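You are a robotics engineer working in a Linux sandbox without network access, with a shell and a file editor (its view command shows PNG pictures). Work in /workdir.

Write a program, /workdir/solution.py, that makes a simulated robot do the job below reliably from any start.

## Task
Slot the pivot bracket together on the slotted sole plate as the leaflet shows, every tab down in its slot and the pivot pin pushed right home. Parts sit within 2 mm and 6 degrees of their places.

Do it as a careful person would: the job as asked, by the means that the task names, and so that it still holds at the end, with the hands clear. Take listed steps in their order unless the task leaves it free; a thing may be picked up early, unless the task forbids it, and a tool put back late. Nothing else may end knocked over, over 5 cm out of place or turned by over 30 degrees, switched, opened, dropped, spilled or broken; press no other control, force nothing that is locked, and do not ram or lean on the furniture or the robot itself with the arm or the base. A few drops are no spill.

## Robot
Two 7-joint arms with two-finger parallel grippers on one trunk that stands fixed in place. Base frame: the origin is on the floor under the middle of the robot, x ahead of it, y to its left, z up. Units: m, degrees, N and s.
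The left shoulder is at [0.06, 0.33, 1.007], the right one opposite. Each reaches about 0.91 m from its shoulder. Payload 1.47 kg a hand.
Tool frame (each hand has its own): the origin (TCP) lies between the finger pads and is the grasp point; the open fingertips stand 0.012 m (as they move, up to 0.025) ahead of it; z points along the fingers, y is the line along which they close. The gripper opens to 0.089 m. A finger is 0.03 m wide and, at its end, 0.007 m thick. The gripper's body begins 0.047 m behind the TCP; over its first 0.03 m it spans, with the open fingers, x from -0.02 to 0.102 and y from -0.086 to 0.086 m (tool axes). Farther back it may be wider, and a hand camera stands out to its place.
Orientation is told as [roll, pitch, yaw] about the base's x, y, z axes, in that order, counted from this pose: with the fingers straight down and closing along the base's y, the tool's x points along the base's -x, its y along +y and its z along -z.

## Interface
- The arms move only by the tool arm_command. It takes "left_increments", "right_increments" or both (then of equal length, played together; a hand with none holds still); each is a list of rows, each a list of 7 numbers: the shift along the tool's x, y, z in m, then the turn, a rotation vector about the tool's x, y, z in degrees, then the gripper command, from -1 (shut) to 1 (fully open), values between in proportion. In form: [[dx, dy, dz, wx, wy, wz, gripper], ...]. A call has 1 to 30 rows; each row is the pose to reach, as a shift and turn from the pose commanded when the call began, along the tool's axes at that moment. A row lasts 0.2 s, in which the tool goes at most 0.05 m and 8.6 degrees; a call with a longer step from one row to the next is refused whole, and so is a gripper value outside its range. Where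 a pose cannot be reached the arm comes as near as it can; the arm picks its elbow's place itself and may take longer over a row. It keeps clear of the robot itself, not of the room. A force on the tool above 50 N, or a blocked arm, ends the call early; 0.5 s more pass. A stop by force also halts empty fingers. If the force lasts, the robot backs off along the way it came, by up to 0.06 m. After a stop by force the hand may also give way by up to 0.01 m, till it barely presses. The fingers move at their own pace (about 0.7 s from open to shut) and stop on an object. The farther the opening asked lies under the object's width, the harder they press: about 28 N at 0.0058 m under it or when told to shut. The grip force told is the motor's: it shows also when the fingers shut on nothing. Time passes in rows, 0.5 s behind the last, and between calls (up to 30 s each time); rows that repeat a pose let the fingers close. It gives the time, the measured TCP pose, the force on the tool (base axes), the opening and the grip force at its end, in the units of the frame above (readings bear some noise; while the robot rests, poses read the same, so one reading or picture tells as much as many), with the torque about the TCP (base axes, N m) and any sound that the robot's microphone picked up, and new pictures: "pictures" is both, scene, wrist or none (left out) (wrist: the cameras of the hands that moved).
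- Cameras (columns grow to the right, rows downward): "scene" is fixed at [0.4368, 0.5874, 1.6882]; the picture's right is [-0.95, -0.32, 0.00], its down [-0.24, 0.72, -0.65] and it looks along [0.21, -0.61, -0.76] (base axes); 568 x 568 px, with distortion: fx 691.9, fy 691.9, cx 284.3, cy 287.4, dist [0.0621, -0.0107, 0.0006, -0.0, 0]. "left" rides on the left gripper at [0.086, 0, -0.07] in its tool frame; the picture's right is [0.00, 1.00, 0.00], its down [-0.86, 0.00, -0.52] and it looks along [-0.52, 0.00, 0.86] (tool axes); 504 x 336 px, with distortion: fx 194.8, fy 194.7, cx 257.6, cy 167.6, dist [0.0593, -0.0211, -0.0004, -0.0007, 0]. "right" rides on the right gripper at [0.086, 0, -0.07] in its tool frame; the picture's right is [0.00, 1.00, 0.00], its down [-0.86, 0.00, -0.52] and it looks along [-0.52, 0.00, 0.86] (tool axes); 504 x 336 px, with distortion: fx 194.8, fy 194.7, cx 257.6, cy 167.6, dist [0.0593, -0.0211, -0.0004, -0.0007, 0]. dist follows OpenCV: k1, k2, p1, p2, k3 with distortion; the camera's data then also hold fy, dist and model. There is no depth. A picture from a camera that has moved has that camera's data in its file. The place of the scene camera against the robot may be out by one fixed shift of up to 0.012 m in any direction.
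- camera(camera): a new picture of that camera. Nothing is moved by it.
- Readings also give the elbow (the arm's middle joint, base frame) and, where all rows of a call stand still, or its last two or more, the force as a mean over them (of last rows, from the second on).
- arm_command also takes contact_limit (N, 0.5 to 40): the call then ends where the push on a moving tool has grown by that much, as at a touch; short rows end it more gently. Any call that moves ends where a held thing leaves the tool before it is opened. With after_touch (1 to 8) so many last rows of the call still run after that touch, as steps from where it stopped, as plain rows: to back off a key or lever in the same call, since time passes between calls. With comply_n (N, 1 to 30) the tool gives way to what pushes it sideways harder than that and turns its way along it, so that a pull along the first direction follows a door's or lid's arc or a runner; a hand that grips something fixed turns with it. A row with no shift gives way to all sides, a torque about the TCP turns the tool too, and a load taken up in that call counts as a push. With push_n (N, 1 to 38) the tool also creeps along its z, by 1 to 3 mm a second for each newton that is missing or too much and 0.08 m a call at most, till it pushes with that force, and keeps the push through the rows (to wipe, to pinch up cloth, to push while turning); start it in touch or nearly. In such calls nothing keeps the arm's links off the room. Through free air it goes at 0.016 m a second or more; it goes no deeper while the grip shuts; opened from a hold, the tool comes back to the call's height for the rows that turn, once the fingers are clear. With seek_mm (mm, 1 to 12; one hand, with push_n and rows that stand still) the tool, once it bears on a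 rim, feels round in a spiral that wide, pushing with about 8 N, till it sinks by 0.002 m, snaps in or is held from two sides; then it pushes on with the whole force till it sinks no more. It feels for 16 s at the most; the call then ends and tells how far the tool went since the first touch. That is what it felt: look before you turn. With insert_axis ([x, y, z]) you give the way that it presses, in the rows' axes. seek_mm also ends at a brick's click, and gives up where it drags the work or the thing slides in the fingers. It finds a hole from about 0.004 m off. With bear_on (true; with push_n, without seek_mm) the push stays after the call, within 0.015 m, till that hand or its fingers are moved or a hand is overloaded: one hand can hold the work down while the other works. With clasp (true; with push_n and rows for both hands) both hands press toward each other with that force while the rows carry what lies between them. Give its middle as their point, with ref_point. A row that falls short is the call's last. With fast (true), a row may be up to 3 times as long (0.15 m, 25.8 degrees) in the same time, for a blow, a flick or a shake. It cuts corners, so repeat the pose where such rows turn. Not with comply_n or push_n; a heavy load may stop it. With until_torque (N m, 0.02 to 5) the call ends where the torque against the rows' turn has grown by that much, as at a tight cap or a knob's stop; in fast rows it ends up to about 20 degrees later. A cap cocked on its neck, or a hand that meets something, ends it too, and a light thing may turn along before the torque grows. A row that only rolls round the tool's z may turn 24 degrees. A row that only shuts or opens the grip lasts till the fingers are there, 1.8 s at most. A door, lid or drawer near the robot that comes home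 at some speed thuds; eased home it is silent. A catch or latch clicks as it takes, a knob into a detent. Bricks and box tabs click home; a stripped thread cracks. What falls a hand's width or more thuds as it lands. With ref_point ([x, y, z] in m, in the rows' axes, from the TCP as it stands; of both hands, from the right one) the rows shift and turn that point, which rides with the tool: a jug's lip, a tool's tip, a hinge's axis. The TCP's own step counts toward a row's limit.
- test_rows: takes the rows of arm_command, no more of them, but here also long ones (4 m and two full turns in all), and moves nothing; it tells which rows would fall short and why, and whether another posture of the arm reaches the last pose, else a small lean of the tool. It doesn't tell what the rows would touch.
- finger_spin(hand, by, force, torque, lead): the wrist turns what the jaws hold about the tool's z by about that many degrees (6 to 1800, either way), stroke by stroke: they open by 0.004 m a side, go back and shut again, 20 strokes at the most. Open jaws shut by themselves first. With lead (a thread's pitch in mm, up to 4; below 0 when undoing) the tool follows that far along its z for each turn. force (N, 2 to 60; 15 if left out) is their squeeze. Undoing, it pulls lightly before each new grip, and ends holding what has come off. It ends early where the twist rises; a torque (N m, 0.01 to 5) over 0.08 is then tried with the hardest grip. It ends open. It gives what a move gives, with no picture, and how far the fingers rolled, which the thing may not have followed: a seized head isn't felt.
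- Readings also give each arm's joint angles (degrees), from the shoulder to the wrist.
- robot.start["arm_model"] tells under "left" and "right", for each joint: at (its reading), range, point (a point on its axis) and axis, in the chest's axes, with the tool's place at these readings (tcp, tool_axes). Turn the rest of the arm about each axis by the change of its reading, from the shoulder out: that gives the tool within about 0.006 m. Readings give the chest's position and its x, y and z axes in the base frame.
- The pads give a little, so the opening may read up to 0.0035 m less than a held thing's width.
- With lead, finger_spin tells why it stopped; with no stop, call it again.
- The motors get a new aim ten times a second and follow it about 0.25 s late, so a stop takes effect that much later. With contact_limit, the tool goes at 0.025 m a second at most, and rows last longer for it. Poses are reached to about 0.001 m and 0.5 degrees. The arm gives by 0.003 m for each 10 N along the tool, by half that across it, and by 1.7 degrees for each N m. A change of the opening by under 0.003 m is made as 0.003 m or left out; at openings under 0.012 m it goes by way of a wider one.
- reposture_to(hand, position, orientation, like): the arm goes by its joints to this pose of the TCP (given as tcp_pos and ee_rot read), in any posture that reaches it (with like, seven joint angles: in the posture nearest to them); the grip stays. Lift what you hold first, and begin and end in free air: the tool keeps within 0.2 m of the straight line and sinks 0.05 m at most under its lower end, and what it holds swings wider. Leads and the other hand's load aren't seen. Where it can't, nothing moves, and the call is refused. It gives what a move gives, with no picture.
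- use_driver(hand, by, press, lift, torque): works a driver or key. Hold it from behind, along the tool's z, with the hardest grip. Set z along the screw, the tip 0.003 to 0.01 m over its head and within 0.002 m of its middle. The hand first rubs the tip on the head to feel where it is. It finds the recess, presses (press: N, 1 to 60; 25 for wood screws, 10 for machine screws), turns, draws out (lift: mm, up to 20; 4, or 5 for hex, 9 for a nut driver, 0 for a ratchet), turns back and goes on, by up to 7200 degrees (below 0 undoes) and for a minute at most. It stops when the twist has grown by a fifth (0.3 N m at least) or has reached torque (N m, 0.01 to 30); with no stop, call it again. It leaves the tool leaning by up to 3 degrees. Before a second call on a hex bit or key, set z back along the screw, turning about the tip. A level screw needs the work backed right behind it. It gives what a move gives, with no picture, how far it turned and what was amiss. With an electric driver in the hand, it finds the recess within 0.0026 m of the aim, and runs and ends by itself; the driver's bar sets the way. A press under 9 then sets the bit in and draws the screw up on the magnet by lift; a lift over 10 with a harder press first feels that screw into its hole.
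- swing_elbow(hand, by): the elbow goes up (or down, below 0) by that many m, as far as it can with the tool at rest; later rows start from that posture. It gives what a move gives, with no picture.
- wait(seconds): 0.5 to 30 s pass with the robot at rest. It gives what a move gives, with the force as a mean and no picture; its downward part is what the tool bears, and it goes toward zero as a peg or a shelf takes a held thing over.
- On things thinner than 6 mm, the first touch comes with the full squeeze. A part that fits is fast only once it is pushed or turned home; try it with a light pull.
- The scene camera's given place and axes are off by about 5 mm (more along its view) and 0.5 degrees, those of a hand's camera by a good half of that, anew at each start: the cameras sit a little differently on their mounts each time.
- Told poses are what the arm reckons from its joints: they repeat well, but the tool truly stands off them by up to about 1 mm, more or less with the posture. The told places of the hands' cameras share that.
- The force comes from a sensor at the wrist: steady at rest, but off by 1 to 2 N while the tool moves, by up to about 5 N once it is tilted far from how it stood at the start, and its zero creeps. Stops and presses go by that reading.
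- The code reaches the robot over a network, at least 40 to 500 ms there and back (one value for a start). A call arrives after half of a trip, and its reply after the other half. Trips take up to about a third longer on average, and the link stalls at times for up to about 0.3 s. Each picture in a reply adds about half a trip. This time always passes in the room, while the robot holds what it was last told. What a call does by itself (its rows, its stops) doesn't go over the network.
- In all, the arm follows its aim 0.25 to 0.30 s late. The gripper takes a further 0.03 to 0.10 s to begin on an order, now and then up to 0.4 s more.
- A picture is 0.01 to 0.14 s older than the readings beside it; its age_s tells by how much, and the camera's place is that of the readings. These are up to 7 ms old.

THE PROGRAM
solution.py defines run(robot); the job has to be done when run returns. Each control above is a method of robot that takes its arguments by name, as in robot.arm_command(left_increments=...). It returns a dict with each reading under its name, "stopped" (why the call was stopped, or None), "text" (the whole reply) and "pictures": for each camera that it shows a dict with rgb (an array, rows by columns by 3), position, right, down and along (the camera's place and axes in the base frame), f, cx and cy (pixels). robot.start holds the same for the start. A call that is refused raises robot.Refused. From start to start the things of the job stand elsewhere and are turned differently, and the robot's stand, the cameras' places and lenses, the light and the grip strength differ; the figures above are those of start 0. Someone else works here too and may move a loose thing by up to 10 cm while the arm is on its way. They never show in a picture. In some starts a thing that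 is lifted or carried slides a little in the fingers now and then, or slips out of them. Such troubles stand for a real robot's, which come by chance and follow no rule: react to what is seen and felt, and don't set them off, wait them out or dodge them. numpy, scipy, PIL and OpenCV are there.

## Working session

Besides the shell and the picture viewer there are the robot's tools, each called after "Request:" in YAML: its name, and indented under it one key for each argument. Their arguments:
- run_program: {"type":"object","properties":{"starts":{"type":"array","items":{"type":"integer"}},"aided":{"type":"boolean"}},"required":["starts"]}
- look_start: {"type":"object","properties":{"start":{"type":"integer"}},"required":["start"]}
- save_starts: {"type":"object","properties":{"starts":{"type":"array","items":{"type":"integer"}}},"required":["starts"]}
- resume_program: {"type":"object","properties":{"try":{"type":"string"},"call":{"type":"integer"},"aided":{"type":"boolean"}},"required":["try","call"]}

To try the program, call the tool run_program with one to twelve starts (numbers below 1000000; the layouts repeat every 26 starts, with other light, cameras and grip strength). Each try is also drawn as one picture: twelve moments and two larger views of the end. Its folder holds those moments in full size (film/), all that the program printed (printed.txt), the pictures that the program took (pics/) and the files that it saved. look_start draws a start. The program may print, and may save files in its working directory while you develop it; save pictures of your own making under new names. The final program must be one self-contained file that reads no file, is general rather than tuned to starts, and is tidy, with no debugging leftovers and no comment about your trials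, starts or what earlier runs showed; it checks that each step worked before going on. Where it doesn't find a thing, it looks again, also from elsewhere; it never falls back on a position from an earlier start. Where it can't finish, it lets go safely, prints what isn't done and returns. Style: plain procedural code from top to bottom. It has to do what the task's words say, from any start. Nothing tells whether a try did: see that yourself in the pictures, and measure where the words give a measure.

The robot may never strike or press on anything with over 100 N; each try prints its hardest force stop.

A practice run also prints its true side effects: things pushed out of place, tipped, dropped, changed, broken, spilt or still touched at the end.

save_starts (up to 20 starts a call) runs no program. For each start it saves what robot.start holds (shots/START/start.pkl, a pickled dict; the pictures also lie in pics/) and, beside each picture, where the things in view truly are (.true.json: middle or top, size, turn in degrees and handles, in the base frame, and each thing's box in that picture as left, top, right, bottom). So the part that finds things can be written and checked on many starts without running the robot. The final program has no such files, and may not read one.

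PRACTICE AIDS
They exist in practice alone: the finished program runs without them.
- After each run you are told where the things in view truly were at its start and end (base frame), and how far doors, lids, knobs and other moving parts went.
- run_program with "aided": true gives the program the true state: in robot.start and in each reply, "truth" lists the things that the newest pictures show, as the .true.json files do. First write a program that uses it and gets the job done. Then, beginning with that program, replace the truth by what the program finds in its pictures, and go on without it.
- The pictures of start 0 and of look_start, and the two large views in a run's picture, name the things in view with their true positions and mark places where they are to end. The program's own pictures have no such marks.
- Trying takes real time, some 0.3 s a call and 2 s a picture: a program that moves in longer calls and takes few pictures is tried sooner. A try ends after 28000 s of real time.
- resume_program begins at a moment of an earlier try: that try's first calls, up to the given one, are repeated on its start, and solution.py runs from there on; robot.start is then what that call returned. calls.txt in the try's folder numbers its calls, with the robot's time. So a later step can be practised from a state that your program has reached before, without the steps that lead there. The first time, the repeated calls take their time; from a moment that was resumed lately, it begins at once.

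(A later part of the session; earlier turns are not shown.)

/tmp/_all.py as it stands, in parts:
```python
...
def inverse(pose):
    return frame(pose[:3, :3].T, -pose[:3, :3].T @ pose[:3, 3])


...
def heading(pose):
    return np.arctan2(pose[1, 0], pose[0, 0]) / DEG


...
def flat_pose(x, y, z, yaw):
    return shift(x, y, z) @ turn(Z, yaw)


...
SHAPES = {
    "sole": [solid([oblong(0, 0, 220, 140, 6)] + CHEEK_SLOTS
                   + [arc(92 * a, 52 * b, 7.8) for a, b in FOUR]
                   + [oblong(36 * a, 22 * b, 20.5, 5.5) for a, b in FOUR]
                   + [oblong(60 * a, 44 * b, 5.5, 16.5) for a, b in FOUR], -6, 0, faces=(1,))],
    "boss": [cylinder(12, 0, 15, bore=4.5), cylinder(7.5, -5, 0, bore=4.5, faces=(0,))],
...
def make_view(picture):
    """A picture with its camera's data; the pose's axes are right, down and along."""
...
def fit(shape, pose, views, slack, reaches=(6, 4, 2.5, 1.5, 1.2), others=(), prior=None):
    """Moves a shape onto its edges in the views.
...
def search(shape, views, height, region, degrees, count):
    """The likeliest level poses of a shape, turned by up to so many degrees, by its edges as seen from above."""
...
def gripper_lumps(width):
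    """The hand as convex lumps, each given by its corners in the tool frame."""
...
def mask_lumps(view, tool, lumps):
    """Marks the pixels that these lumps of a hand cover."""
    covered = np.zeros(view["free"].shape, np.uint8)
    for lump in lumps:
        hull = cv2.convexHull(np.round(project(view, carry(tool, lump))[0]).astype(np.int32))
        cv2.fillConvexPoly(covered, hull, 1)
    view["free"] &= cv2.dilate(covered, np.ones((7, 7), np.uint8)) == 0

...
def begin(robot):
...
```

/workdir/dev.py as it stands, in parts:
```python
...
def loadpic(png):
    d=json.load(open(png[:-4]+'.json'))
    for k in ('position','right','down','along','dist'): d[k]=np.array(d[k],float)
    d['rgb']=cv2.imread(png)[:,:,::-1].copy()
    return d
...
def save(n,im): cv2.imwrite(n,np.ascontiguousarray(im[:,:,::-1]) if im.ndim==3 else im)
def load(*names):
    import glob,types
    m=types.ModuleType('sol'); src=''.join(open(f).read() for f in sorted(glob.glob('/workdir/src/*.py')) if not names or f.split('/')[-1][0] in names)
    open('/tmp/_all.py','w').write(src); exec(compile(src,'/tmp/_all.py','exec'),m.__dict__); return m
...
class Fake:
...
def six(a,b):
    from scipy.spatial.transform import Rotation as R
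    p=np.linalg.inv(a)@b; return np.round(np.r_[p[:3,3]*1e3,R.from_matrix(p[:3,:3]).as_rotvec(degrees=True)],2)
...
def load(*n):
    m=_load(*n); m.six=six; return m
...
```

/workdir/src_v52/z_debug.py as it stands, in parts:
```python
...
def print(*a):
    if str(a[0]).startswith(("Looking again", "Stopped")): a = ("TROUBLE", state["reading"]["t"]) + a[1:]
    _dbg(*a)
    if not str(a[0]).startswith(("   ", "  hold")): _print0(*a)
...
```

```bash
cd /workdir && ls runs/053_start320 runs/053_start320/pics | head -60; cat dev.py; cat t17.py; cat endpic.py; cat mkres.py; cat src/z_debug.py
```

```text
runs/053_start320:
calls.txt
film
film.png
pics
printed.txt
solution.py

runs/053_start320/pics:
000_left.json
000_left.png
000_right.json
000_right.png
000_scene.json
000_scene.png
005_left.json
005_left.png
008_left.json
008_left.png
010_left.json
010_left.png
013_left.json
013_left.png
018_right.json
018_right.png
020_right.json
020_right.png
023_right.json
023_right.png
025_right.json
025_right.png
031_left.json
031_left.png
033_left.json
033_left.png
036_left.json
036_left.png
038_left.json
038_left.png
044_right.json
044_right.png
046_right.json
046_right.png
049_right.json
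049_right.png
051_right.json
051_right.png
057_left.json
057_left.png
059_left.json
059_left.png
062_left.json
062_left.png
064_left.json
064_left.png
070_right.json
070_right.png
072_right.json
072_right.png
075_right.json
import numpy as np, cv2, json, pickle
def loadpic(png):
    d=json.load(open(png[:-4]+'.json'))
    for k in ('position','right','down','along','dist'): d[k]=np.array(d[k],float)
    d['rgb']=cv2.imread(png)[:,:,::-1].copy()
    return d
def KR(p):
    K=np.array([[p['f'],0,p['cx']],[0,p.get('fy',p['f']),p['cy']],[0,0,1]])
    R=np.array([p['right'],p['down'],p['along']],float)
    u,_,vt=np.linalg.svd(R)
    return K,u@vt
def proj(p,P):
    K,R=KR(p); P=np.asarray(P,float); sh=P.shape[:-1]
    Q=(P.reshape(-1,3)-p['position'])@R.T
    x,y=Q[:,0]/Q[:,2],Q[:,1]/Q[:,2]; k1,k2,p1,p2,k3=p['dist']; r2=x*x+y*y
    g=1+k1*r2+k2*r2*r2+k3*r2**3
    xd=x*g+2*p1*x*y+p2*(r2+2*x*x); yd=y*g+p1*(r2+2*y*y)+2*p2*x*y
    return np.stack([K[0,0]*xd+K[0,2],K[1,1]*yd+K[1,2]],-1).reshape(sh+(2,))
def rays(p,uv):
    K,R=KR(p)
    n=cv2.undistortPointsIter(np.asarray(uv,float).reshape(-1,1,2),K,p['dist'],None,None,(3,50,1e-10)).reshape(-1,2)
    d=np.c_[n,np.ones(len(n))]@R
    return d/np.linalg.norm(d,axis=1)[:,None]
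def onz(p,uv,z):
    d=rays(p,uv); return p['position']+d*((z-p['position'][2])/d[:,2])[:,None]
def rect(p,o,ex,ey,w,h,res):
    u,v=np.meshgrid((np.arange(int(w/res))+.5)*res-w/2,(np.arange(int(h/res))+.5)*res-h/2)
    P=np.asarray(o)+u[...,None]*np.asarray(ex)+v[...,None]*np.asarray(ey)
    m=proj(p,P).astype(np.float32)
    return cv2.remap(p['rgb'],m[...,0],m[...,1],cv2.INTER_CUBIC)
def save(n,im): cv2.imwrite(n,np.ascontiguousarray(im[:,:,::-1]) if im.ndim==3 else im)
def load(*names):
    import glob,types
    m=types.ModuleType('sol'); src=''.join(open(f).read() for f in sorted(glob.glob('/workdir/src/*.py')) if not names or f.split('/')[-1][0] in names)
    open('/tmp/_all.py','w').write(src); exec(compile(src,'/tmp/_all.py','exec'),m.__dict__); return m
def overlay(m,view,things,k=3,mask=False,others=()):
    im=view['rgb'].astype(np.uint8).copy()
    if mask: im[~view['free']]=im[~view['free']]//2+np.array([0,0,100],np.uint8)
    im=cv2.resize(im,None,fx=k,fy=k,interpolation=cv2.INTER_CUBIC)
    for i,(shape,pose) in enumerate(things):
        P,T=m.visible_edges(view,shape,pose,[t for j,t in enumerate(things) if j!=i]+list(others))
        if len(P):
            for u,v in m.project(view,m.carry(pose,P))[0]: cv2.circle(im,(int(((u+.5)*k-.5)*16),int(((v+.5)*k-.5)*16)),16,(0,255,0),-1,cv2.LINE_AA,4)
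    return im
np.set_printoptions(precision=2,suppress=True,linewidth=170)
def views_of(m,run):
    out=[]
    with open(f'/workdir/runs/{run}/views.pkl','rb') as f:
        while True:
            try: d=pickle.load(f)
            except EOFError: break
            d['rgb']=d['rgb'].astype(np.float32); d['tone']=16*np.sqrt(d['rgb']+12); d['free']=np.ones(d['rgb'].shape[:2],bool); m.mask_lumps(d,d['tool'],m.gripper_lumps(d['gap'])[:7]); out.append(d)
    return out
class Fake:
    def __init__(s,n): s.start=pickle.load(open(f'/workdir/shots/{n%26}/start.pkl','rb'))
def truth(n): return json.load(open(f'/workdir/shots/{n%26}/pics/000_scene.true.json'))['things']

def fake_world(m,n):
    """state from the truth of layout n"""
    m.begin(Fake(n)); T=truth(n); S=m.state
    g=lambda nm:[t for t in T if t['name']==nm]
    t=g('slotted sole plate')[0]; m.add_thing('sole',m.flat_pose(*t['centre'][:2],0.746,t['yaw']))
    d=g('narrow deck plate')[0]; o=d['centre'][1]+0.29
    for name,pose in (('rib rack',m.flat_pose(.685,.195+o,.74,-90)),('deck',m.flat_pose(.67,-.29+o,.762,-90)),('cheek rack',m.flat_pose(.765,-.29+o,.74,-90)),('pin',m.flat_pose(.584,-.312+o,.764,-90))):
        m.add_thing(name,pose)
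        for p,pl in m.WITH_IT[name]: m.add_thing(p,pose@pl)
    for t in g('threaded weld boss'): m.add_thing('boss',m.flat_pose(*t['centre'][:2],0.745,0))
    S['far_fence']=max(.82,*(t['pose'][0,3]+.03 for t in S['things'])); S['side_fence']=-.29+o-.23
    return o
CENTRE={'boss':(0,0,5),'long rib':(0,0,20),'cross rib':(0,0,17.5),'deck':(0,0,3),'cheek':(0,0,3),'pin':(-20.75,0,0),'sole':(0,0,-3)}
def true_near(v,name,p):
    c=[t for t in v['truth'] or [] if name in t['name'] and 'stop' not in t['name']]
    return min(c,key=lambda t:np.linalg.norm(np.array(t['centre'])-p)) if c else None
def held_errors(m,V):
    for k,v in enumerate(V):
        for h,(n,q) in v['held'].items():
            if h!=v['hand']: continue
            P=v['tool']@q; c=m.carry(P,np.array(CENTRE[n])*1e-3); t=true_near(v,n,c)
            S=[x for x in v['things'] if x['name']=='sole'][0]['pose']; cs=m.carry(S,np.array(CENTRE['sole'])*1e-3); ts=true_near(v,'sole',cs)
            if t: print(k,round(v['t']),n,h,'true-est',(np.array(t['centre'])-c)@P[:3,:3]*1e3,'tilt',t.get('tilt'),'| sole',(np.array(ts['centre'])-cs)*1e3 if ts else None)
def six(a,b):
    from scipy.spatial.transform import Rotation as R
    p=np.linalg.inv(a)@b; return np.round(np.r_[p[:3,3]*1e3,R.from_matrix(p[:3,:3]).as_rotvec(degrees=True)],2)
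_load=load
def load(*n):
    m=_load(*n); m.six=six; return m
def restore(m,run,k=-1):
    V=views_of(m,run); v=V[k]; m.begin(Fake(int(run.split('start')[1]))); S=m.state
    S['things']=[dict({'moves':0,'laid_out':t['pose']@m.shift(0,0,1)},**dict(t,tries=[])) for t in v['things']]; S['bench']=v['bench']; S.update({a:b for a,b in v['extra'].items() if a!='grip'}); S['side_fence']=min([t['pose'][1,3]-.23 for t in S['things'] if t['name']=='cheek rack']+[0])
    return V
"""offline: play on from the last look of runs"""
from dev import *
import time,sys
m=load(*"abcdefghy")
m.print=lambda *a:None
for arg in sys.argv[1:]:
    run,k=(arg.split(':')+['-1'])[:2]
    V=restore(m,run,int(k)); S=m.state; out=[]
    for t in S['things']: t['known']=True; t['moves']=0
    S['bosses_were_in']=True
    def carry_out(w):
        p=w['part']; p['pose']=w['goal']; on=m.is_on_plate(w['goal'][:3,3])
        if on: p['seat']=m.inverse(m.sole_pose())@w['goal']
        elif p['name']!='boss': p['astray']=True
        out.append('%s%s%s[%s w%d]:%.1f'%(p['name'][:2] ,'' if on else '>','R' if 'meeting' in w else '',w['hand'][0],round(w['hold']['width']*1e3),w['cost']))
    m.carry_out=carry_out; t=time.time()
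    while m.still_to_do() and len(out)<20 and m.next_step(): pass
    print(run,' '.join(out),'LEFT '+str(m.still_to_do()) if m.still_to_do() else '','%ds'%(time.time()-t),flush=True)
"""last close views of runs: python3 endpic.py 049_start200 ..."""
import sys,glob,cv2,numpy as np
rows=[]
for r in sys.argv[1:]:
    P=sorted(glob.glob(f'runs/{r}/pics/*.png'),key=lambda p:int(p.split('/')[-1].split('_')[0]))
    ims=[cv2.resize(cv2.imread(p)[10:250,92:412],None,fx=1.4,fy=1.4,interpolation=cv2.INTER_CUBIC) for p in (P[-6],P[-3],P[-1])]
    cv2.putText(ims[0],r[4:],(4,20),0,.6,(0,255,255),2); rows.append(np.hstack(ims))
cv2.imwrite('v/a.png',np.vstack(rows))
"""usage: mkres.py RUN LOOK snippet.py  -> solution.py that restores the state of that look and runs snippet's run2()"""
import sys,pickle,base64,os,numpy as np
run,k=sys.argv[1],int(sys.argv[2])
V=[]
with open(f'/workdir/runs/{run}/views.pkl','rb') as f:
    while True:
        try: V.append(pickle.load(f))
        except EOFError: break
v=V[k]; mount={}
for w in V[:k+1]: mount[w['hand']]=np.linalg.inv(w['tool'])@w['pose']
for w in V[16:]: mount[w['hand']]=np.linalg.inv(w['tool'])@w['pose']
n=int(run.split('start')[1])
st=pickle.load(open(f'/workdir/shots/{n%26}/start.pkl','rb'))
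S=dict(things=v['things'],bench=v['bench'],mount=mount,held=v['held'],arm_model=st['arm_model'],opening=v.get('opening'),extra=v.get('extra',{}))
os.system('sh /workdir/build.sh')
open('/workdir/solution.py','a').write('''
import base64
_S=_pk.loads(base64.b64decode(%r))
def run(robot):
    robot.start.setdefault("arm_model", _S["arm_model"]); robot.start.setdefault("chest position", [0,0,1.007])
    for h in HANDS:
        if h+"_tcp_pos" not in robot.start: robot.start.update(robot.wait(seconds=0.5))
    begin(robot)
    state.update(things=[dict({"moves": 0, "laid_out": t["pose"] @ shift(0, 0, 1)}, **dict(t, tries=[])) for t in _S["things"]], bench=_S["bench"], mount=_S["mount"], **_S["extra"])
    state["side_fence"] = things_named("cheek rack")[0]["pose"][1, 3] - 0.23
    for h in HANDS: state["opening"][h] = _S["opening"][h] if _S["opening"] else finger_gap(h)
    for h,(n,q) in _S["held"].items():
        c=[t for t in things_named(n) if t["seat"] is None]
        state["held"][h]=(next((t for t in c if t.get("in hand")), c[0]),q); state["opening"][h]=0
    run2()
'''%base64.b64encode(pickle.dumps(S))+open(sys.argv[3]).read())
t=v['t']; best=None
for line in open(f'/workdir/runs/{run}/calls.txt'):
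    p=line.split()
    if 'camera' in line and p and p[0].rstrip(':.').isdigit():
        print(line.strip()[:90]) if any(abs(float(x)-t)<2.5 for x in __import__('re').findall(r'\d+\.\d+',line)[:1]) else None

# ---- development only
import pickle as _pk, time as _tm
_LOG = []
_send0, _look0 = send, look
_print0 = print
_F = []
def _dbg(*a):
    if not _F: _F.append(open("log.txt", "w"))
    _print0(*a, file=_F[0], flush=True)
def print(*a):
    if str(a[0]).startswith(("Looking again", "Stopped")): a = ("TROUBLE", state["reading"]["t"]) + a[1:]
    _dbg(*a)
    if not str(a[0]).startswith(("   ", "  hold")): _print0(*a)
def six(a, b):
    return np.round(untwist(inverse(a) @ b) / [MM, MM, MM, DEG, DEG, DEG], 2)
np.set_printoptions(suppress=True, linewidth=200)
def send(paths, **o):
    aim = 1 if __import__("sys")._getframe(2).f_code.co_name == "nudge" else None
    try: r = _send0(paths, **o)
    except RuntimeError:
        _dbg("      LOST", state["reading"]["t"], state["reading"]["stopped"], state["reading"].get("heard"), [(p["name"], np.round(held_pose(h)[:3, 3], 3)) for h, (p, q) in state["held"].items()]); raise
    R = state["reading"]
    for h, p in paths.items() if aim is None or r else ():
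        e = (tool_pose(h)[:3, 3] - p[-1][:3, 3]) * 1e3
        _dbg("      %6.1f %s n%d %s e%s a%.1f F%s T%s w%.1f q7 %d el%.2f s%.3f q6 %d %s %s %s" % (R["t"], h[0], len(p), np.round(p[-1][:3, 3], 3), np.round(e, 1), apart(tool_pose(h), p[-1])[1], R[h + "_force"], R[h + "_torque"], R[h + "_gripper_width"] * 1e3,
              R[h + "_joint angles"][6], R[h + "_elbow"][1], stretch(h, p[-1]), R[h + "_joint angles"][5], "pred %d %.2f" % (lambda b, e: (b, e[1]))(*wrist_and_elbow(h, within_reach(h, p[-1]))), {k: v for k, v in o.items() if k in ("contact_limit", "push_n", "seek_mm", "comply_n")} or "", (r or "")[:150]))
    for k in R:
        if not k.startswith(("left_", "right_", "chest")) and k not in ("t", "text", "stopped", "pictures", "truth") and "joints allow" not in k + str(R[k]) and "so far" not in k: _dbg("         >>", k, str(R[k])[:300])
    return r
def look(hand):
    v = _look0(hand)
    d = {k: v[k] for k in ("pose", "tool", "hand", "f", "c", "dist")}
    d.update(rgb=v["rgb"].astype(np.uint8), t=state["reading"]["t"], gap=finger_gap(hand), bench=state["bench"], things=[dict(t, **{"in hand": any(t is p for p, _ in state["held"].values())}) for t in state["things"]],
             opening=dict(state["opening"]), held={h: (p["name"], q) for h, (p, q) in state["held"].items()}, truth=_TRUTH[0],
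             extra={k: (dict(state[k]) if k == "grip" else state[k]) for k in ("grip", "far_fence", "side_fence", "plate_near", "bosses_were_in")})
    _dbg("      look #%d %s" % (len(_LOG), hand)); _LOG.append(0)
    with open("views.pkl", "ab") as f: _pk.dump(d, f)
    return v
_TRUTH = [None]
_begin0 = begin
def begin(robot):
    _begin0(robot)
    cam = robot.camera
    def camera(**k):
        r = cam(**k); _TRUTH[0] = r.get("truth"); return r
    try: robot.camera = camera
    except Exception as e: _dbg("no wrap", e)
_send1 = send
def send(paths, **o):
    before = {h: (state["reading"][h + "_joint angles"], tool_pose(h)) for h in paths}
    r = _send1(paths, **o)
    if __import__("sys")._getframe(1).f_code.co_name != "nudge":
        with open("moves.pkl", "ab") as f:
            for h, p in paths.items(): _pk.dump(dict(hand=h, q0=before[h][0], t0=before[h][1], poses=p, q1=state["reading"][h + "_joint angles"], t1=tool_pose(h), elbow=state["reading"][h + "_elbow"], stopped=r, t=state["reading"]["t"]), f)
    return r
```

View /workdir/runs/053_start320/film.png

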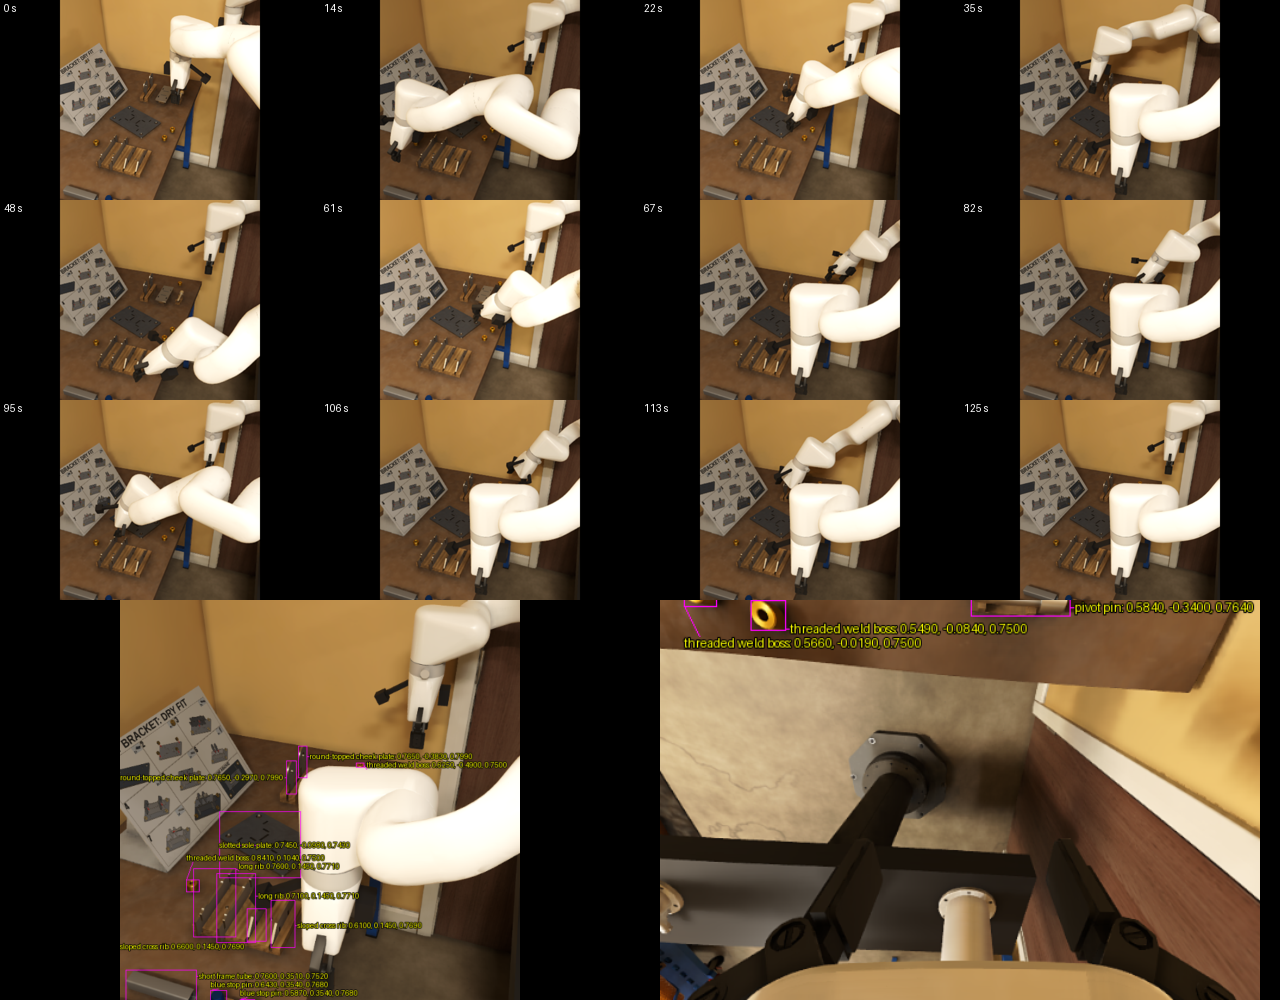

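```bash
cd /workdir && cat src/c_see.py
```

```text
# ---------------------------------------------------------------- cameras and edge fitting

def project(view, points):
    """Pixels of base-frame points, and whether they lie well inside the picture."""
    local = carry(inverse(view["pose"]), points)
    depth = np.maximum(local[..., 2], 1e-3)
    x, y = np.clip(local[..., 0] / depth, -2, 2), np.clip(local[..., 1] / depth, -2, 2)
    k1, k2, p1, p2, k3 = view["dist"]
    r2 = np.minimum(x * x + y * y, 3)
    gain = 1 + r2 * (k1 + r2 * (k2 + r2 * k3))
    u = view["f"][0] * (x * gain + 2 * p1 * x * y + p2 * (r2 + 2 * x * x)) + view["c"][0]
    v = view["f"][1] * (y * gain + p1 * (r2 + 2 * y * y) + 2 * p2 * x * y) + view["c"][1]
    rows, cols = view["rgb"].shape[:2]
    inside = (depth > 0.02) & (u > 3) & (u < cols - 4) & (v > 3) & (v < rows - 4)
    return np.stack([u, v], -1), inside


def make_view(picture):
    """A picture with its camera's data; the pose's axes are right, down and along."""
    u, _, vt = np.linalg.svd(np.array([picture["right"], picture["down"], picture["along"]], float).T)
    rgb = np.asarray(picture["rgb"], np.float32)
    return dict(pose=frame(u @ vt, picture["position"]), rgb=rgb, tone=16 * np.sqrt(rgb + 12),
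                f=(picture["f"], picture.get("fy", picture["f"])), c=(picture["cx"], picture["cy"]),
                dist=picture.get("dist", np.zeros(5)), free=np.ones(rgb.shape[:2], bool), hand=None)


def sample(image, pixels):
    grid = pixels.astype(np.float32).reshape(len(pixels), -1, 2)
    values = cv2.remap(image, grid[..., 0], grid[..., 1], cv2.INTER_CUBIC, borderMode=cv2.BORDER_REPLICATE)
    return values.reshape(pixels.shape[:-1] + image.shape[2:])


def hidden(eye, points, things):
    """Which points one of the things, each a (shape, pose), hides from the eye."""
    blocked = np.zeros(len(points), bool)
    for shape, pose in things:
        for body in shape:
            local = inverse(pose @ body["place"])
            start = carry(local, eye) / MM
            way = carry(local, points) / MM - start
            way[np.abs(way) < 1e-9] = 1e-9
            a, b = (body["low"] + 0.2 - start) / way, (body["high"] - 0.2 - start) / way
            enter = np.maximum(np.minimum(a, b).max(1), 0)
            leave = np.minimum(np.maximum(a, b).min(1), 1)
            hit = np.flatnonzero((leave > enter) & ~blocked)
            along = enter[hit, None] + (leave - enter)[hit, None] * np.linspace(0, 1, 20)
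            cells = np.round((start[:2] + along[..., None] * way[hit, None, :2] - body["corner"]) / CELL).astype(int)
            blocked[hit] = body["section"][cells[..., 1], cells[..., 0]].any(1)
    return blocked


def visible_edges(view, shape, pose, others=()):
    """Points on the edges that this view should show, and their directions (part's frame)."""
    eye = view["pose"][:3, 3]
    points, tangents = [b["points"] for b in shape], [b["tangents"] for b in shape]
    for body in shape:
        if body["round"]:
            local = carry(inverse(pose @ body["place"]), eye) / MM
            spread = np.arccos(min(1, body["round"] / np.hypot(*local[:2])))
            levels = np.arange(body["low"][2] + 1.5, body["high"][2] - 1, 2)
            for angle in np.arctan2(local[1], local[0]) + np.array([spread, -spread]):
                rim = body["round"] * np.array([np.cos(angle), np.sin(angle)])
                points.append(carry(body["place"], np.array([[*rim, level] for level in levels]) * MM))
                tangents.append(np.tile(body["place"][:3, 2], (len(levels), 1)))
    points, tangents = np.vstack(points), np.vstack(tangents)
    world = carry(pose, points)
    pixels, keep = project(view, world)
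    at = np.round(pixels[keep]).astype(int)
    keep[keep] = view["free"][at[:, 1], at[:, 0]]
    keep[keep] = ~hidden(eye, world[keep], [(shape, pose), *others])
    return points[keep], tangents[keep]


def edge_normals(view, world, ways):
    pixels = project(view, world)[0]
    along = unit(project(view, world + ways * 1e-4)[0] - pixels)
    return pixels, along, along[:, ::-1] * [1, -1]


def find_edges(view, pose, points, tangents, reach):
    """Looks up to `reach` pixels across each edge: the pixel found, the edge's normal, a weight."""
    pixels, along, across = edge_normals(view, carry(pose, points), tangents @ pose[:3, :3].T)
    steps = np.arange(-np.ceil(reach) - 1, np.ceil(reach) + 1.1, 0.5)
    grid = (pixels[:, None, None] + steps[:, None, None] * across[:, None, None]
            + np.array([-1, 0, 1])[:, None] * along[:, None, None])
    profile = sample(view["tone"], grid).mean(2)
    slope = np.linalg.norm(profile[:, 2:] - profile[:, :-2], axis=2)
    left, mid, right = slope[:, :-2], slope[:, 1:-1], slope[:, 2:]
    merit = ((mid >= left) & (mid > right)) * mid ** 0.7 * np.exp(-(steps[2:-2] / reach) ** 2)
    best, row = merit.argmax(1), np.arange(len(points))
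    left, mid, right = left[row, best], mid[row, best], right[row, best]
    offset = steps[2:-2][best] + np.clip(0.25 * (right - left) / np.maximum(2 * mid - left - right, 1e-6), -0.25, 0.25)
    weight = (merit[row, best] > 0) * np.clip((mid - 3) / 9, 0, 1)
    return pixels + offset[:, None] * across, across, weight


def fit(shape, pose, views, slack, reaches=(6, 4, 2.5, 1.5, 1.2), others=(), prior=None):
    """Moves a shape onto its edges in the views.

    slack: how far it may stray from the prior along (mm) and about (degrees) its own axes.
    Gives the pose, the share of its visible edges that were found there (match), their
    number (count) and the information matrix.
    """
    prior = pose if prior is None else prior
    stiffness = 1 / (np.maximum(slack, 1e-4) * [MM, MM, MM, DEG, DEG, DEG]) ** 2
    for reach in reaches:
        seen = []
        for view in views:
            points, tangents = visible_edges(view, shape, pose, others)
            if len(points):
                seen.append((view, points, *find_edges(view, pose, points, tangents, reach)))
        if not seen:
            return dict(pose=pose, match=0, count=0, information=np.diag(stiffness))
        for _ in range(4):
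            normal, pull = np.diag(stiffness), -stiffness * untwist(inverse(prior) @ pose)
            agree = []
            for view, points, found, across, weight in seen:
                world = carry(pose, points)
                pixels = project(view, world)[0]
                miss = ((found - pixels) * across).sum(1)
                gain = np.stack([((project(view, world + 1e-5 * axis)[0] - pixels) * across).sum(1) / 1e-5
                                 for axis in pose[:3, :3].T], 1)
                rows = np.hstack([gain, np.cross(points, gain)])
                trust = weight / (1 + (miss / (0.35 * reach)) ** 2) ** 2 / (0.4 * reach) ** 2
                normal += rows.T @ (rows * trust[:, None])
                pull += rows.T @ (miss * trust)
                agree.append(weight * np.exp(-miss ** 2))
            pose = pose @ twist(np.linalg.solve(normal, pull))
    agree = np.concatenate(agree)
    return dict(pose=pose, match=agree.mean(), count=len(agree), information=normal)


def edge_field(views, xs, ys, height):
    """Edge directions on a level plane as doubled-angle vectors, averaged over the views."""
    grid = np.stack([*np.meshgrid(xs, ys), np.full((len(ys), len(xs)), height)], -1)
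    total, seen = np.zeros((len(ys), len(xs), 2), np.float32), np.zeros((len(ys), len(xs)), np.float32)
    for view in views:
        pixels, inside = project(view, grid)
        pixels = pixels.astype(np.float32)
        inside &= cv2.remap(view["free"].astype(np.uint8), pixels, None, cv2.INTER_NEAREST) > 0
        flat = cv2.remap(view["tone"], cv2.resize(pixels, None, fx=2, fy=2), None, cv2.INTER_LINEAR)
        flat = cv2.GaussianBlur(flat, (0, 0), 0.7)
        gx, gy = cv2.Sobel(flat, cv2.CV_32F, 1, 0) / 8, cv2.Sobel(flat, cv2.CV_32F, 0, 1) / 8
        field = np.dstack([(gx * gx - gy * gy).sum(2), 2 * (gx * gy).sum(2)])
        field /= (gx * gx + gy * gy).sum(2)[..., None] + 25
        total += cv2.resize(field, inside.shape[::-1], interpolation=cv2.INTER_AREA) * inside[..., None]
        seen += inside
    return total / np.maximum(seen, 1)[..., None]


def search(shape, views, height, region, degrees, count):
    """The likeliest level poses of a shape, turned by up to so many degrees, by its edges as seen from above."""
    cell = 0.002
    points, tangents = np.vstack([b["points"] for b in shape]), np.vstack([b["tangents"] for b in shape])
    keep = (np.abs(tangents[:, 2]) < 0.01) & ~hidden(np.array([0, 0, 50.0]), points, [(shape, np.eye(4))])
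    points, tangents = points[keep], tangents[keep]
    half = int(np.hypot(points[:, 0], points[:, 1]).max() / cell) + 2
    xs, ys = (np.arange(low - half * cell, high + half * cell, cell) for low, high in region)
    levels = np.round(points[:, 2] / MM)
    fields = {level: edge_field(views, xs, ys, height + level * MM)
              for level in set(levels) if (levels == level).mean() > 0.1}
    best = np.full((len(ys) - 2 * half, len(xs) - 2 * half), -np.inf)
    best_yaw = np.zeros_like(best)
    for yaw in range(0, degrees, 2):
        cells = np.round(carry(turn(Z, yaw), points)[:, :2] / cell).astype(int) + half
        doubled = 2 * (np.arctan2(tangents[:, 1], tangents[:, 0]) + (yaw + 90) * DEG)
        score = 0
        for level, field in fields.items():
            stencil, on = np.zeros((2 * half + 1, 2 * half + 1, 2), np.float32), levels == level
            stencil[cells[on, 1], cells[on, 0]] = np.c_[np.cos(doubled[on]), np.sin(doubled[on])]
            score = score + cv2.matchTemplate(field, stencil, cv2.TM_CCORR) / np.square(stencil).sum()
        best_yaw[score > best] = yaw
        best = np.maximum(best, score)
    poses = []
    for _ in range(count):
        row, col = np.unravel_index(best.argmax(), best.shape)
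        poses.append(flat_pose(xs[col + half], ys[row + half], height, best_yaw[row, col]))
        best[max(0, row - 4):row + 5, max(0, col - 4):col + 5] = -np.inf
    return poses


def brass(view):
    """Pixels that are far yellower than the bench."""
    rgb = cv2.GaussianBlur(view["rgb"], (0, 0), 0.7)
    ratio = (rgb[..., 2] + 8) / (rgb[..., 1] + 8)
    bright = rgb[..., 0] > 60
    return (ratio < 0.5 * np.median(ratio[bright & view["free"]])) & bright & (rgb[..., 1] > 0.45 * rgb[..., 0]) & view["free"]


def sight_lines(view, pixels):
    (fx, fy), (cx, cy) = view["f"], view["c"]
    lens = np.array([[fx, 0, cx], [0, fy, cy], [0, 0, 1]])
    flat = cv2.undistortPoints(np.reshape(pixels, (-1, 1, 2)).astype(float), lens, np.array(view["dist"], float))
    return unit(np.c_[flat[:, 0], np.ones(len(flat))] @ view["pose"][:3, :3].T)


def on_level(view, pixels, height):
    """Where the sight lines of these pixels meet a level plane."""
    ways, eye = sight_lines(view, pixels), view["pose"][:3, 3]
    return eye + ways * ((height - eye[2]) / np.minimum(ways[:, 2], -1e-3))[:, None]


def edge_planes(view):
    """The picture's edge pixels as sight lines and normals of the planes through eye and edge.

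    Also, for each pixel of the picture, which of them is nearest and how well it lies on that one.
    """
    smooth = cv2.GaussianBlur(view["tone"], (0, 0), 0.8)
    gx, gy = cv2.Sobel(smooth, cv2.CV_32F, 1, 0), cv2.Sobel(smooth, cv2.CV_32F, 0, 1)
    edges = (cv2.Canny(gx.astype(np.int16), gy.astype(np.int16), 14, 30, L2gradient=True) > 0) & view["free"]
    doubled = cv2.GaussianBlur(np.dstack([(gx * gx - gy * gy).sum(2), 2 * (gx * gy).sum(2)]), (0, 0), 0.8)[edges]
    angles, pixels = np.arctan2(doubled[:, 1], doubled[:, 0]) / 2, np.argwhere(edges)[:, ::-1]
    rays = sight_lines(view, pixels)
    planes = unit(np.cross(rays, sight_lines(view, pixels + np.c_[-np.sin(angles), np.cos(angles)])))
    gap, nearest = distance_transform_edt(~edges, return_indices=True)
    return dict(rays=rays, planes=planes, nearest=(np.cumsum(edges).reshape(edges.shape) - 1)[tuple(nearest)],
                closeness=np.exp(-(gap / 1.5) ** 2))


def edge_cloud(views, low, high):
    """Points in a box that lie on an edge in several views, and the directions of these edges."""
    edges, points, tangents = [edge_planes(view) for view in views], [], []
    for view, own in zip(views, edges):
        eye = view["pose"][:3, 3]
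        samples = eye + own["rays"][::2, None] * np.arange(0.07, 0.42, 0.0012)[:, None]
        ray, step = np.nonzero(((samples > low) & (samples < high)).all(2))
        samples, weights, planes = samples[ray, step], [], []
        for other, theirs in zip(views, edges):
            if other is not view:
                pixels, inside = project(other, samples)
                cols, rows = np.round(pixels * inside[:, None]).astype(int).T
                weights.append(theirs["closeness"][rows, cols] * inside)
                planes.append(theirs["nearest"][rows, cols])
        keep = np.sum(weights, 0) > 2
        planes = np.array([theirs["planes"][nearest[keep]] for theirs, nearest in zip((e for e in edges if e is not own), planes)])
        ways = unit(np.cross(own["planes"][::2][ray[keep]], planes))
        support = (np.array(weights)[:, keep] * np.exp(-(np.einsum("kni,jni->kjn", ways, planes) / 0.13) ** 2)).sum(1)
        order = np.argsort(-support.max(0))
        best = order[np.unique(ray[keep][order], return_index=True)[1]]
        best = best[support.max(0)[best] > 2.2]
        points.append(samples[keep][best])
        tangents.append(ways[support.argmax(0)[best], best])
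    return np.vstack(points), np.vstack(tangents)


def axes_along(ways, rolls):
    """Rotations that take x to these directions, rolled about them by these angles."""
    side = unit(np.cross(ways, [0.31, 0.53, 0.79]))
    side = side * np.cos(rolls)[:, None] + np.cross(ways, side) * np.sin(rolls)[:, None]
    return np.stack([ways, side, np.cross(ways, side)], 2)


def cloud_poses(shape, points, tangents, floor, count=14):
    """Poses that lay a shape's edges along those of the cloud, by random trials that are then refined."""
    chance, cell, corner = np.random.default_rng(0), 0.002, points.min(0) - 0.012
    index = np.full(((points.max(0) + 0.012 - corner) / cell).astype(int) + 1, -1)
    index[tuple(((points - corner) / cell).astype(int).T)] = np.arange(len(points))
    gap, nearest = distance_transform_edt(index < 0, cell, return_indices=True)
    way_there = tangents[index[tuple(nearest)]]
    body, ways = np.vstack([b["points"] for b in shape]), np.vstack([b["tangents"] for b in shape])

    def merit(axes, origins, some, tolerance):
        placed = body[some] @ axes.transpose(0, 2, 1) + origins[:, None]
        cells = tuple(np.clip(((placed - corner) / cell).astype(int), 0, np.array(gap.shape) - 1).transpose(2, 0, 1))
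        along = ((ways[some] @ axes.transpose(0, 2, 1)) * way_there[cells]).sum(2)
        return (np.exp(-(gap[cells] / tolerance) ** 2) * along ** 4).mean(1) * (placed[..., 2].min(1) > floor - tolerance)

    trials = []
    for _ in range(12):
        there, here = chance.integers(len(points), size=20000), chance.integers(len(body), size=20000)
        axes = (axes_along(tangents[there] * chance.choice([-1, 1], (20000, 1)), chance.uniform(0, 2 * np.pi, 20000))
                @ axes_along(ways[here], np.zeros(20000)).transpose(0, 2, 1))
        origins = points[there] - np.einsum("nij,nj->ni", axes, body[here])
        best = np.argsort(-merit(axes, origins, chance.choice(len(body), 40, False), 0.006))[:25]
        trials += [frame(axes[k], origins[k]) for k in best]
    poses, some = np.array(trials), chance.choice(len(body), min(len(body), 120), False)
    for size in (1, 1, 0.7, 0.7, 0.5, 0.5, 0.3, 0.3):
        steps = np.array([np.eye(4)] + [twist(step) for step in chance.normal(0, size, (40, 6)) * ([0.003] * 3 + [0.06] * 3)])
        tried = (poses[:, None] @ steps).reshape(-1, 4, 4)
        merits = merit(tried[:, :3, :3], tried[:, :3, 3], some, 0.002 + 0.003 * size).reshape(len(poses), -1)
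        poses = tried.reshape(len(poses), -1, 4, 4)[np.arange(len(poses)), merits.argmax(1)]
    distinct = []
    for pose in poses[np.argsort(-merits.max(1))]:
        if len(distinct) < count and all(cKDTree(carry(other, body)).query(carry(pose, body))[0].max() > 0.005 for other in distinct):
            distinct.append(pose)
    return distinct


def finger_tip(width):
    """How far the fingertips stand ahead of the TCP at this opening."""
    return np.interp(width, [0, 0.012, 0.03, 0.05, 0.07, 0.089], [0.0246, 0.0253, 0.0251, 0.0229, 0.0187, 0.0123])


def gripper_lumps(width):
    """The hand as convex lumps, each given by its corners in the tool frame."""
    gap, tip = width / 2 / MM, finger_tip(width) / MM
    elbow_y, elbow_z = np.interp(gap, [0, 6, 18, 45], [54, 60, 70, 88]), np.interp(gap, [0, 18, 45], [-39, -50, -72])
    lumps = []
    for side in (1, -1):
        for half, outline in ((15, [(gap, tip), (gap + 7, tip), (gap + 7, tip - 42), (gap, tip - 42)]),
                              (9, [(gap, tip - 8), (gap + 14, tip - 8), (gap + 14, tip - 42), (gap, tip - 42)]),
                              (15, [(gap + 1, tip - 40), (gap + 16, tip - 42), (elbow_y, elbow_z + 4),
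                                    (elbow_y - 4, elbow_z - 14), (50, -85), (min(gap + 1, 18), -50)])):
            lumps.append([(x, side * y, z) for x in (half, -half) for y, z in outline])
    for sections in (((20, -47), (21, -77)), ((21, -77), (28, -100), (36, -160))):
        lumps.append([(a * x, b * 50, z) for a, b in FOUR for x, z in sections])
    lumps.append(list(itertools.product((-59, -30), (-25, 25), (-126, -85))))
    lumps.append([(x, y, z) for y in (-14, 14) for x, z in ((78, -77), (101, -66), (114, -89), (91, -103))])
    lumps.append([(x, y, z) for y in (-5, 5) for x, z in ((34, -133), (34, -122), (85, -91), (90, -100))])
    lumps.append([(44 * np.cos(a), 44 * np.sin(a), z) for a in np.arange(8) * np.pi / 4 for z in (-160, -290)])
    return [np.array(lump, float) * MM for lump in lumps]


def mask_lumps(view, tool, lumps):
    """Marks the pixels that these lumps of a hand cover."""
    covered = np.zeros(view["free"].shape, np.uint8)
    for lump in lumps:
        hull = cv2.convexHull(np.round(project(view, carry(tool, lump))[0]).astype(np.int32))
        cv2.fillConvexPoly(covered, hull, 1)
    view["free"] &= cv2.dilate(covered, np.ones((7, 7), np.uint8)) == 0
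```

```bash
cd /workdir && cat runs/053_start320/pics/005_left.json | head -c 900; echo; head -12 runs/053_start320/calls.txt | cut -c1-200; cat >> dev.py <<'E'
def pic_views(m,run):
    """views of a final-build run, from its pics"""
    import glob
    out=[]
    for p in sorted(glob.glob(f'/workdir/runs/{run}/pics/*.png'),key=lambda p:int(p.split('/')[-1].split('_')[0])):
        n,h=p.split('/')[-1][:-4].split('_')
        if int(n)==0: continue
        v=m.make_view(loadpic(p)); tool=v['pose']@m.inverse(m.MOUNT)
        v.update(hand=h,tool=tool,call=int(n)); m.mask_lumps(v,tool,m.gripper_lumps(.089)[:7]); out.append(v)
    return out
E
cat > q.py <<'E'
from dev import *
m=load(*"abcdefghy"); m.begin(Fake(320))
V=pic_views(m,'053_start320'); print(len(V))
for n in (8,16,24):
    P=m.search(m.SHAPES['sole'],V[:n],.746,m.BENCH_AREA,180,4)
    for p in P:
        f=m.fit(m.SHAPES['sole'],p,V[:n],m.LEVEL,(4,2.5,1.5)); print(n,p[:3,3].round(3).tolist(),round(m.heading(p)),round(f['match'],2),f['count'])
T=m.flat_pose(.745,-.098,.746,159)
for v in V[:8]:
    f=m.fit(m.SHAPES['sole'],T,[v],(8,8,8,1,1,2),(9,6,4,2.5,1.5,1.2)); print(v['hand'],round(f['match'],2),f['count'],six(T,f['pose']))
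save('v/a.png',np.vstack([np.hstack([v['rgb'].astype(np.uint8) for v in V[k:k+2]]) for k in (2,6)]))
E
python3 q.py
```

```text
{"position": [0.6198, 0.3002, 1.01], "right": [-0.0494, -0.9987, -0.0001], "down": [-0.9599, 0.0474, 0.2765], "along": [-0.2762, 0.0137, -0.961], "f": 194.8, "cx": 257.6, "cy": 167.6, "fy": 194.7, "dist": [0.0593, -0.0211, -0.0004, -0.0007, 0], "model": "radial", "age_s": 0.03}
1 3.7 s reposture_to
2 7.9 s reposture_to
3 10.4 s arm_command
4 11.1 s camera
5 14.2 s arm_command
6 14.8 s camera
7 17.9 s arm_command
8 18.4 s camera
9 21.5 s arm_command
10 22.1 s camera
11 23.6 s arm_command
12 25.4 s reposture_to
24
8 [0.744, -0.102, 0.746] 158 0.32 2391
8 [0.724, 0.408, 0.746] 0 0.31 1202
8 [0.754, -0.106, 0.746] 160 0.22 2293
8 [0.742, -0.112, 0.746] 162 0.17 2380
16 [0.744, -0.102, 0.746] 160 0.36 4427
16 [0.754, -0.104, 0.746] 160 0.21 4270
16 [0.742, -0.112, 0.746] 162 0.19 4415
16 [0.626, -0.498, 0.746] 0 0.11 1582
24 [0.746, -0.102, 0.746] 158 0.33 7265
24 [0.736, -0.098, 0.746] 160 0.24 7355
24 [0.756, -0.104, 0.746] 160 0.25 7105
24 [0.628, -0.498, 0.746] 0 0.15 3556
left 0 0 [-0. -0.  0.  0.  0. -0.]
left 0.63 95 [-5.6  -5.47  2.34 -0.36 -0.02 -0.54]
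left 0.87 546 [-4.6   0.28  5.68  0.01  0.26 -0.06]
left 0.77 109 [-2.77 -1.96  7.12  0.13 -0.09  0.8 ]
right 0.71 235 [ 2.25  3.29 -5.58  0.16  0.2  -0.12]
right 0.71 519 [ 2.13  1.77 -8.7  -0.15 -0.05 -0.12]
right 0.73 554 [ 1.87  1.02 -8.6  -0.43  0.07 -0.2 ]
right 0.77 370 [ 2.06  0.71 -9.05  0.5  -0.82 -0.1 ]
```

View /workdir/v/a.png

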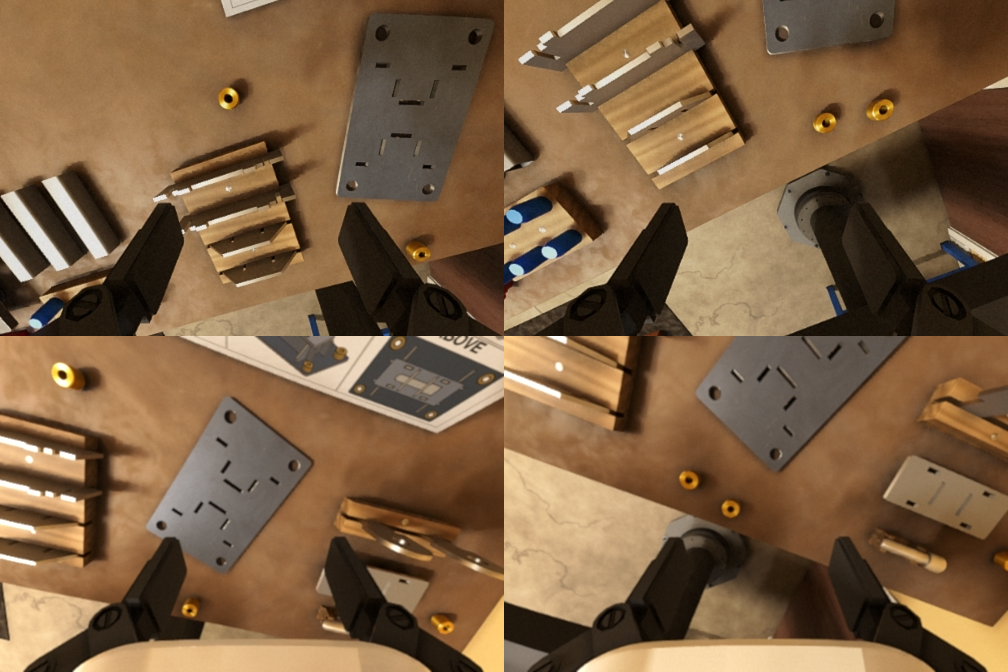

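```bash
cd /workdir && python3 endpic.py 053_start315 053_start317 && tail -5 runs/053_start315/calls.txt; grep -n -i "slip\|left the\|stopped\|thud" runs/053_start315/calls.txt runs/053_start317/calls.txt | cut -c1-200 | head
```

```text
450 767.6 s camera
451 773.0 s arm_command
452 773.2 s camera
453 789.9 s arm_command
454 793.3 s reposture_to
```

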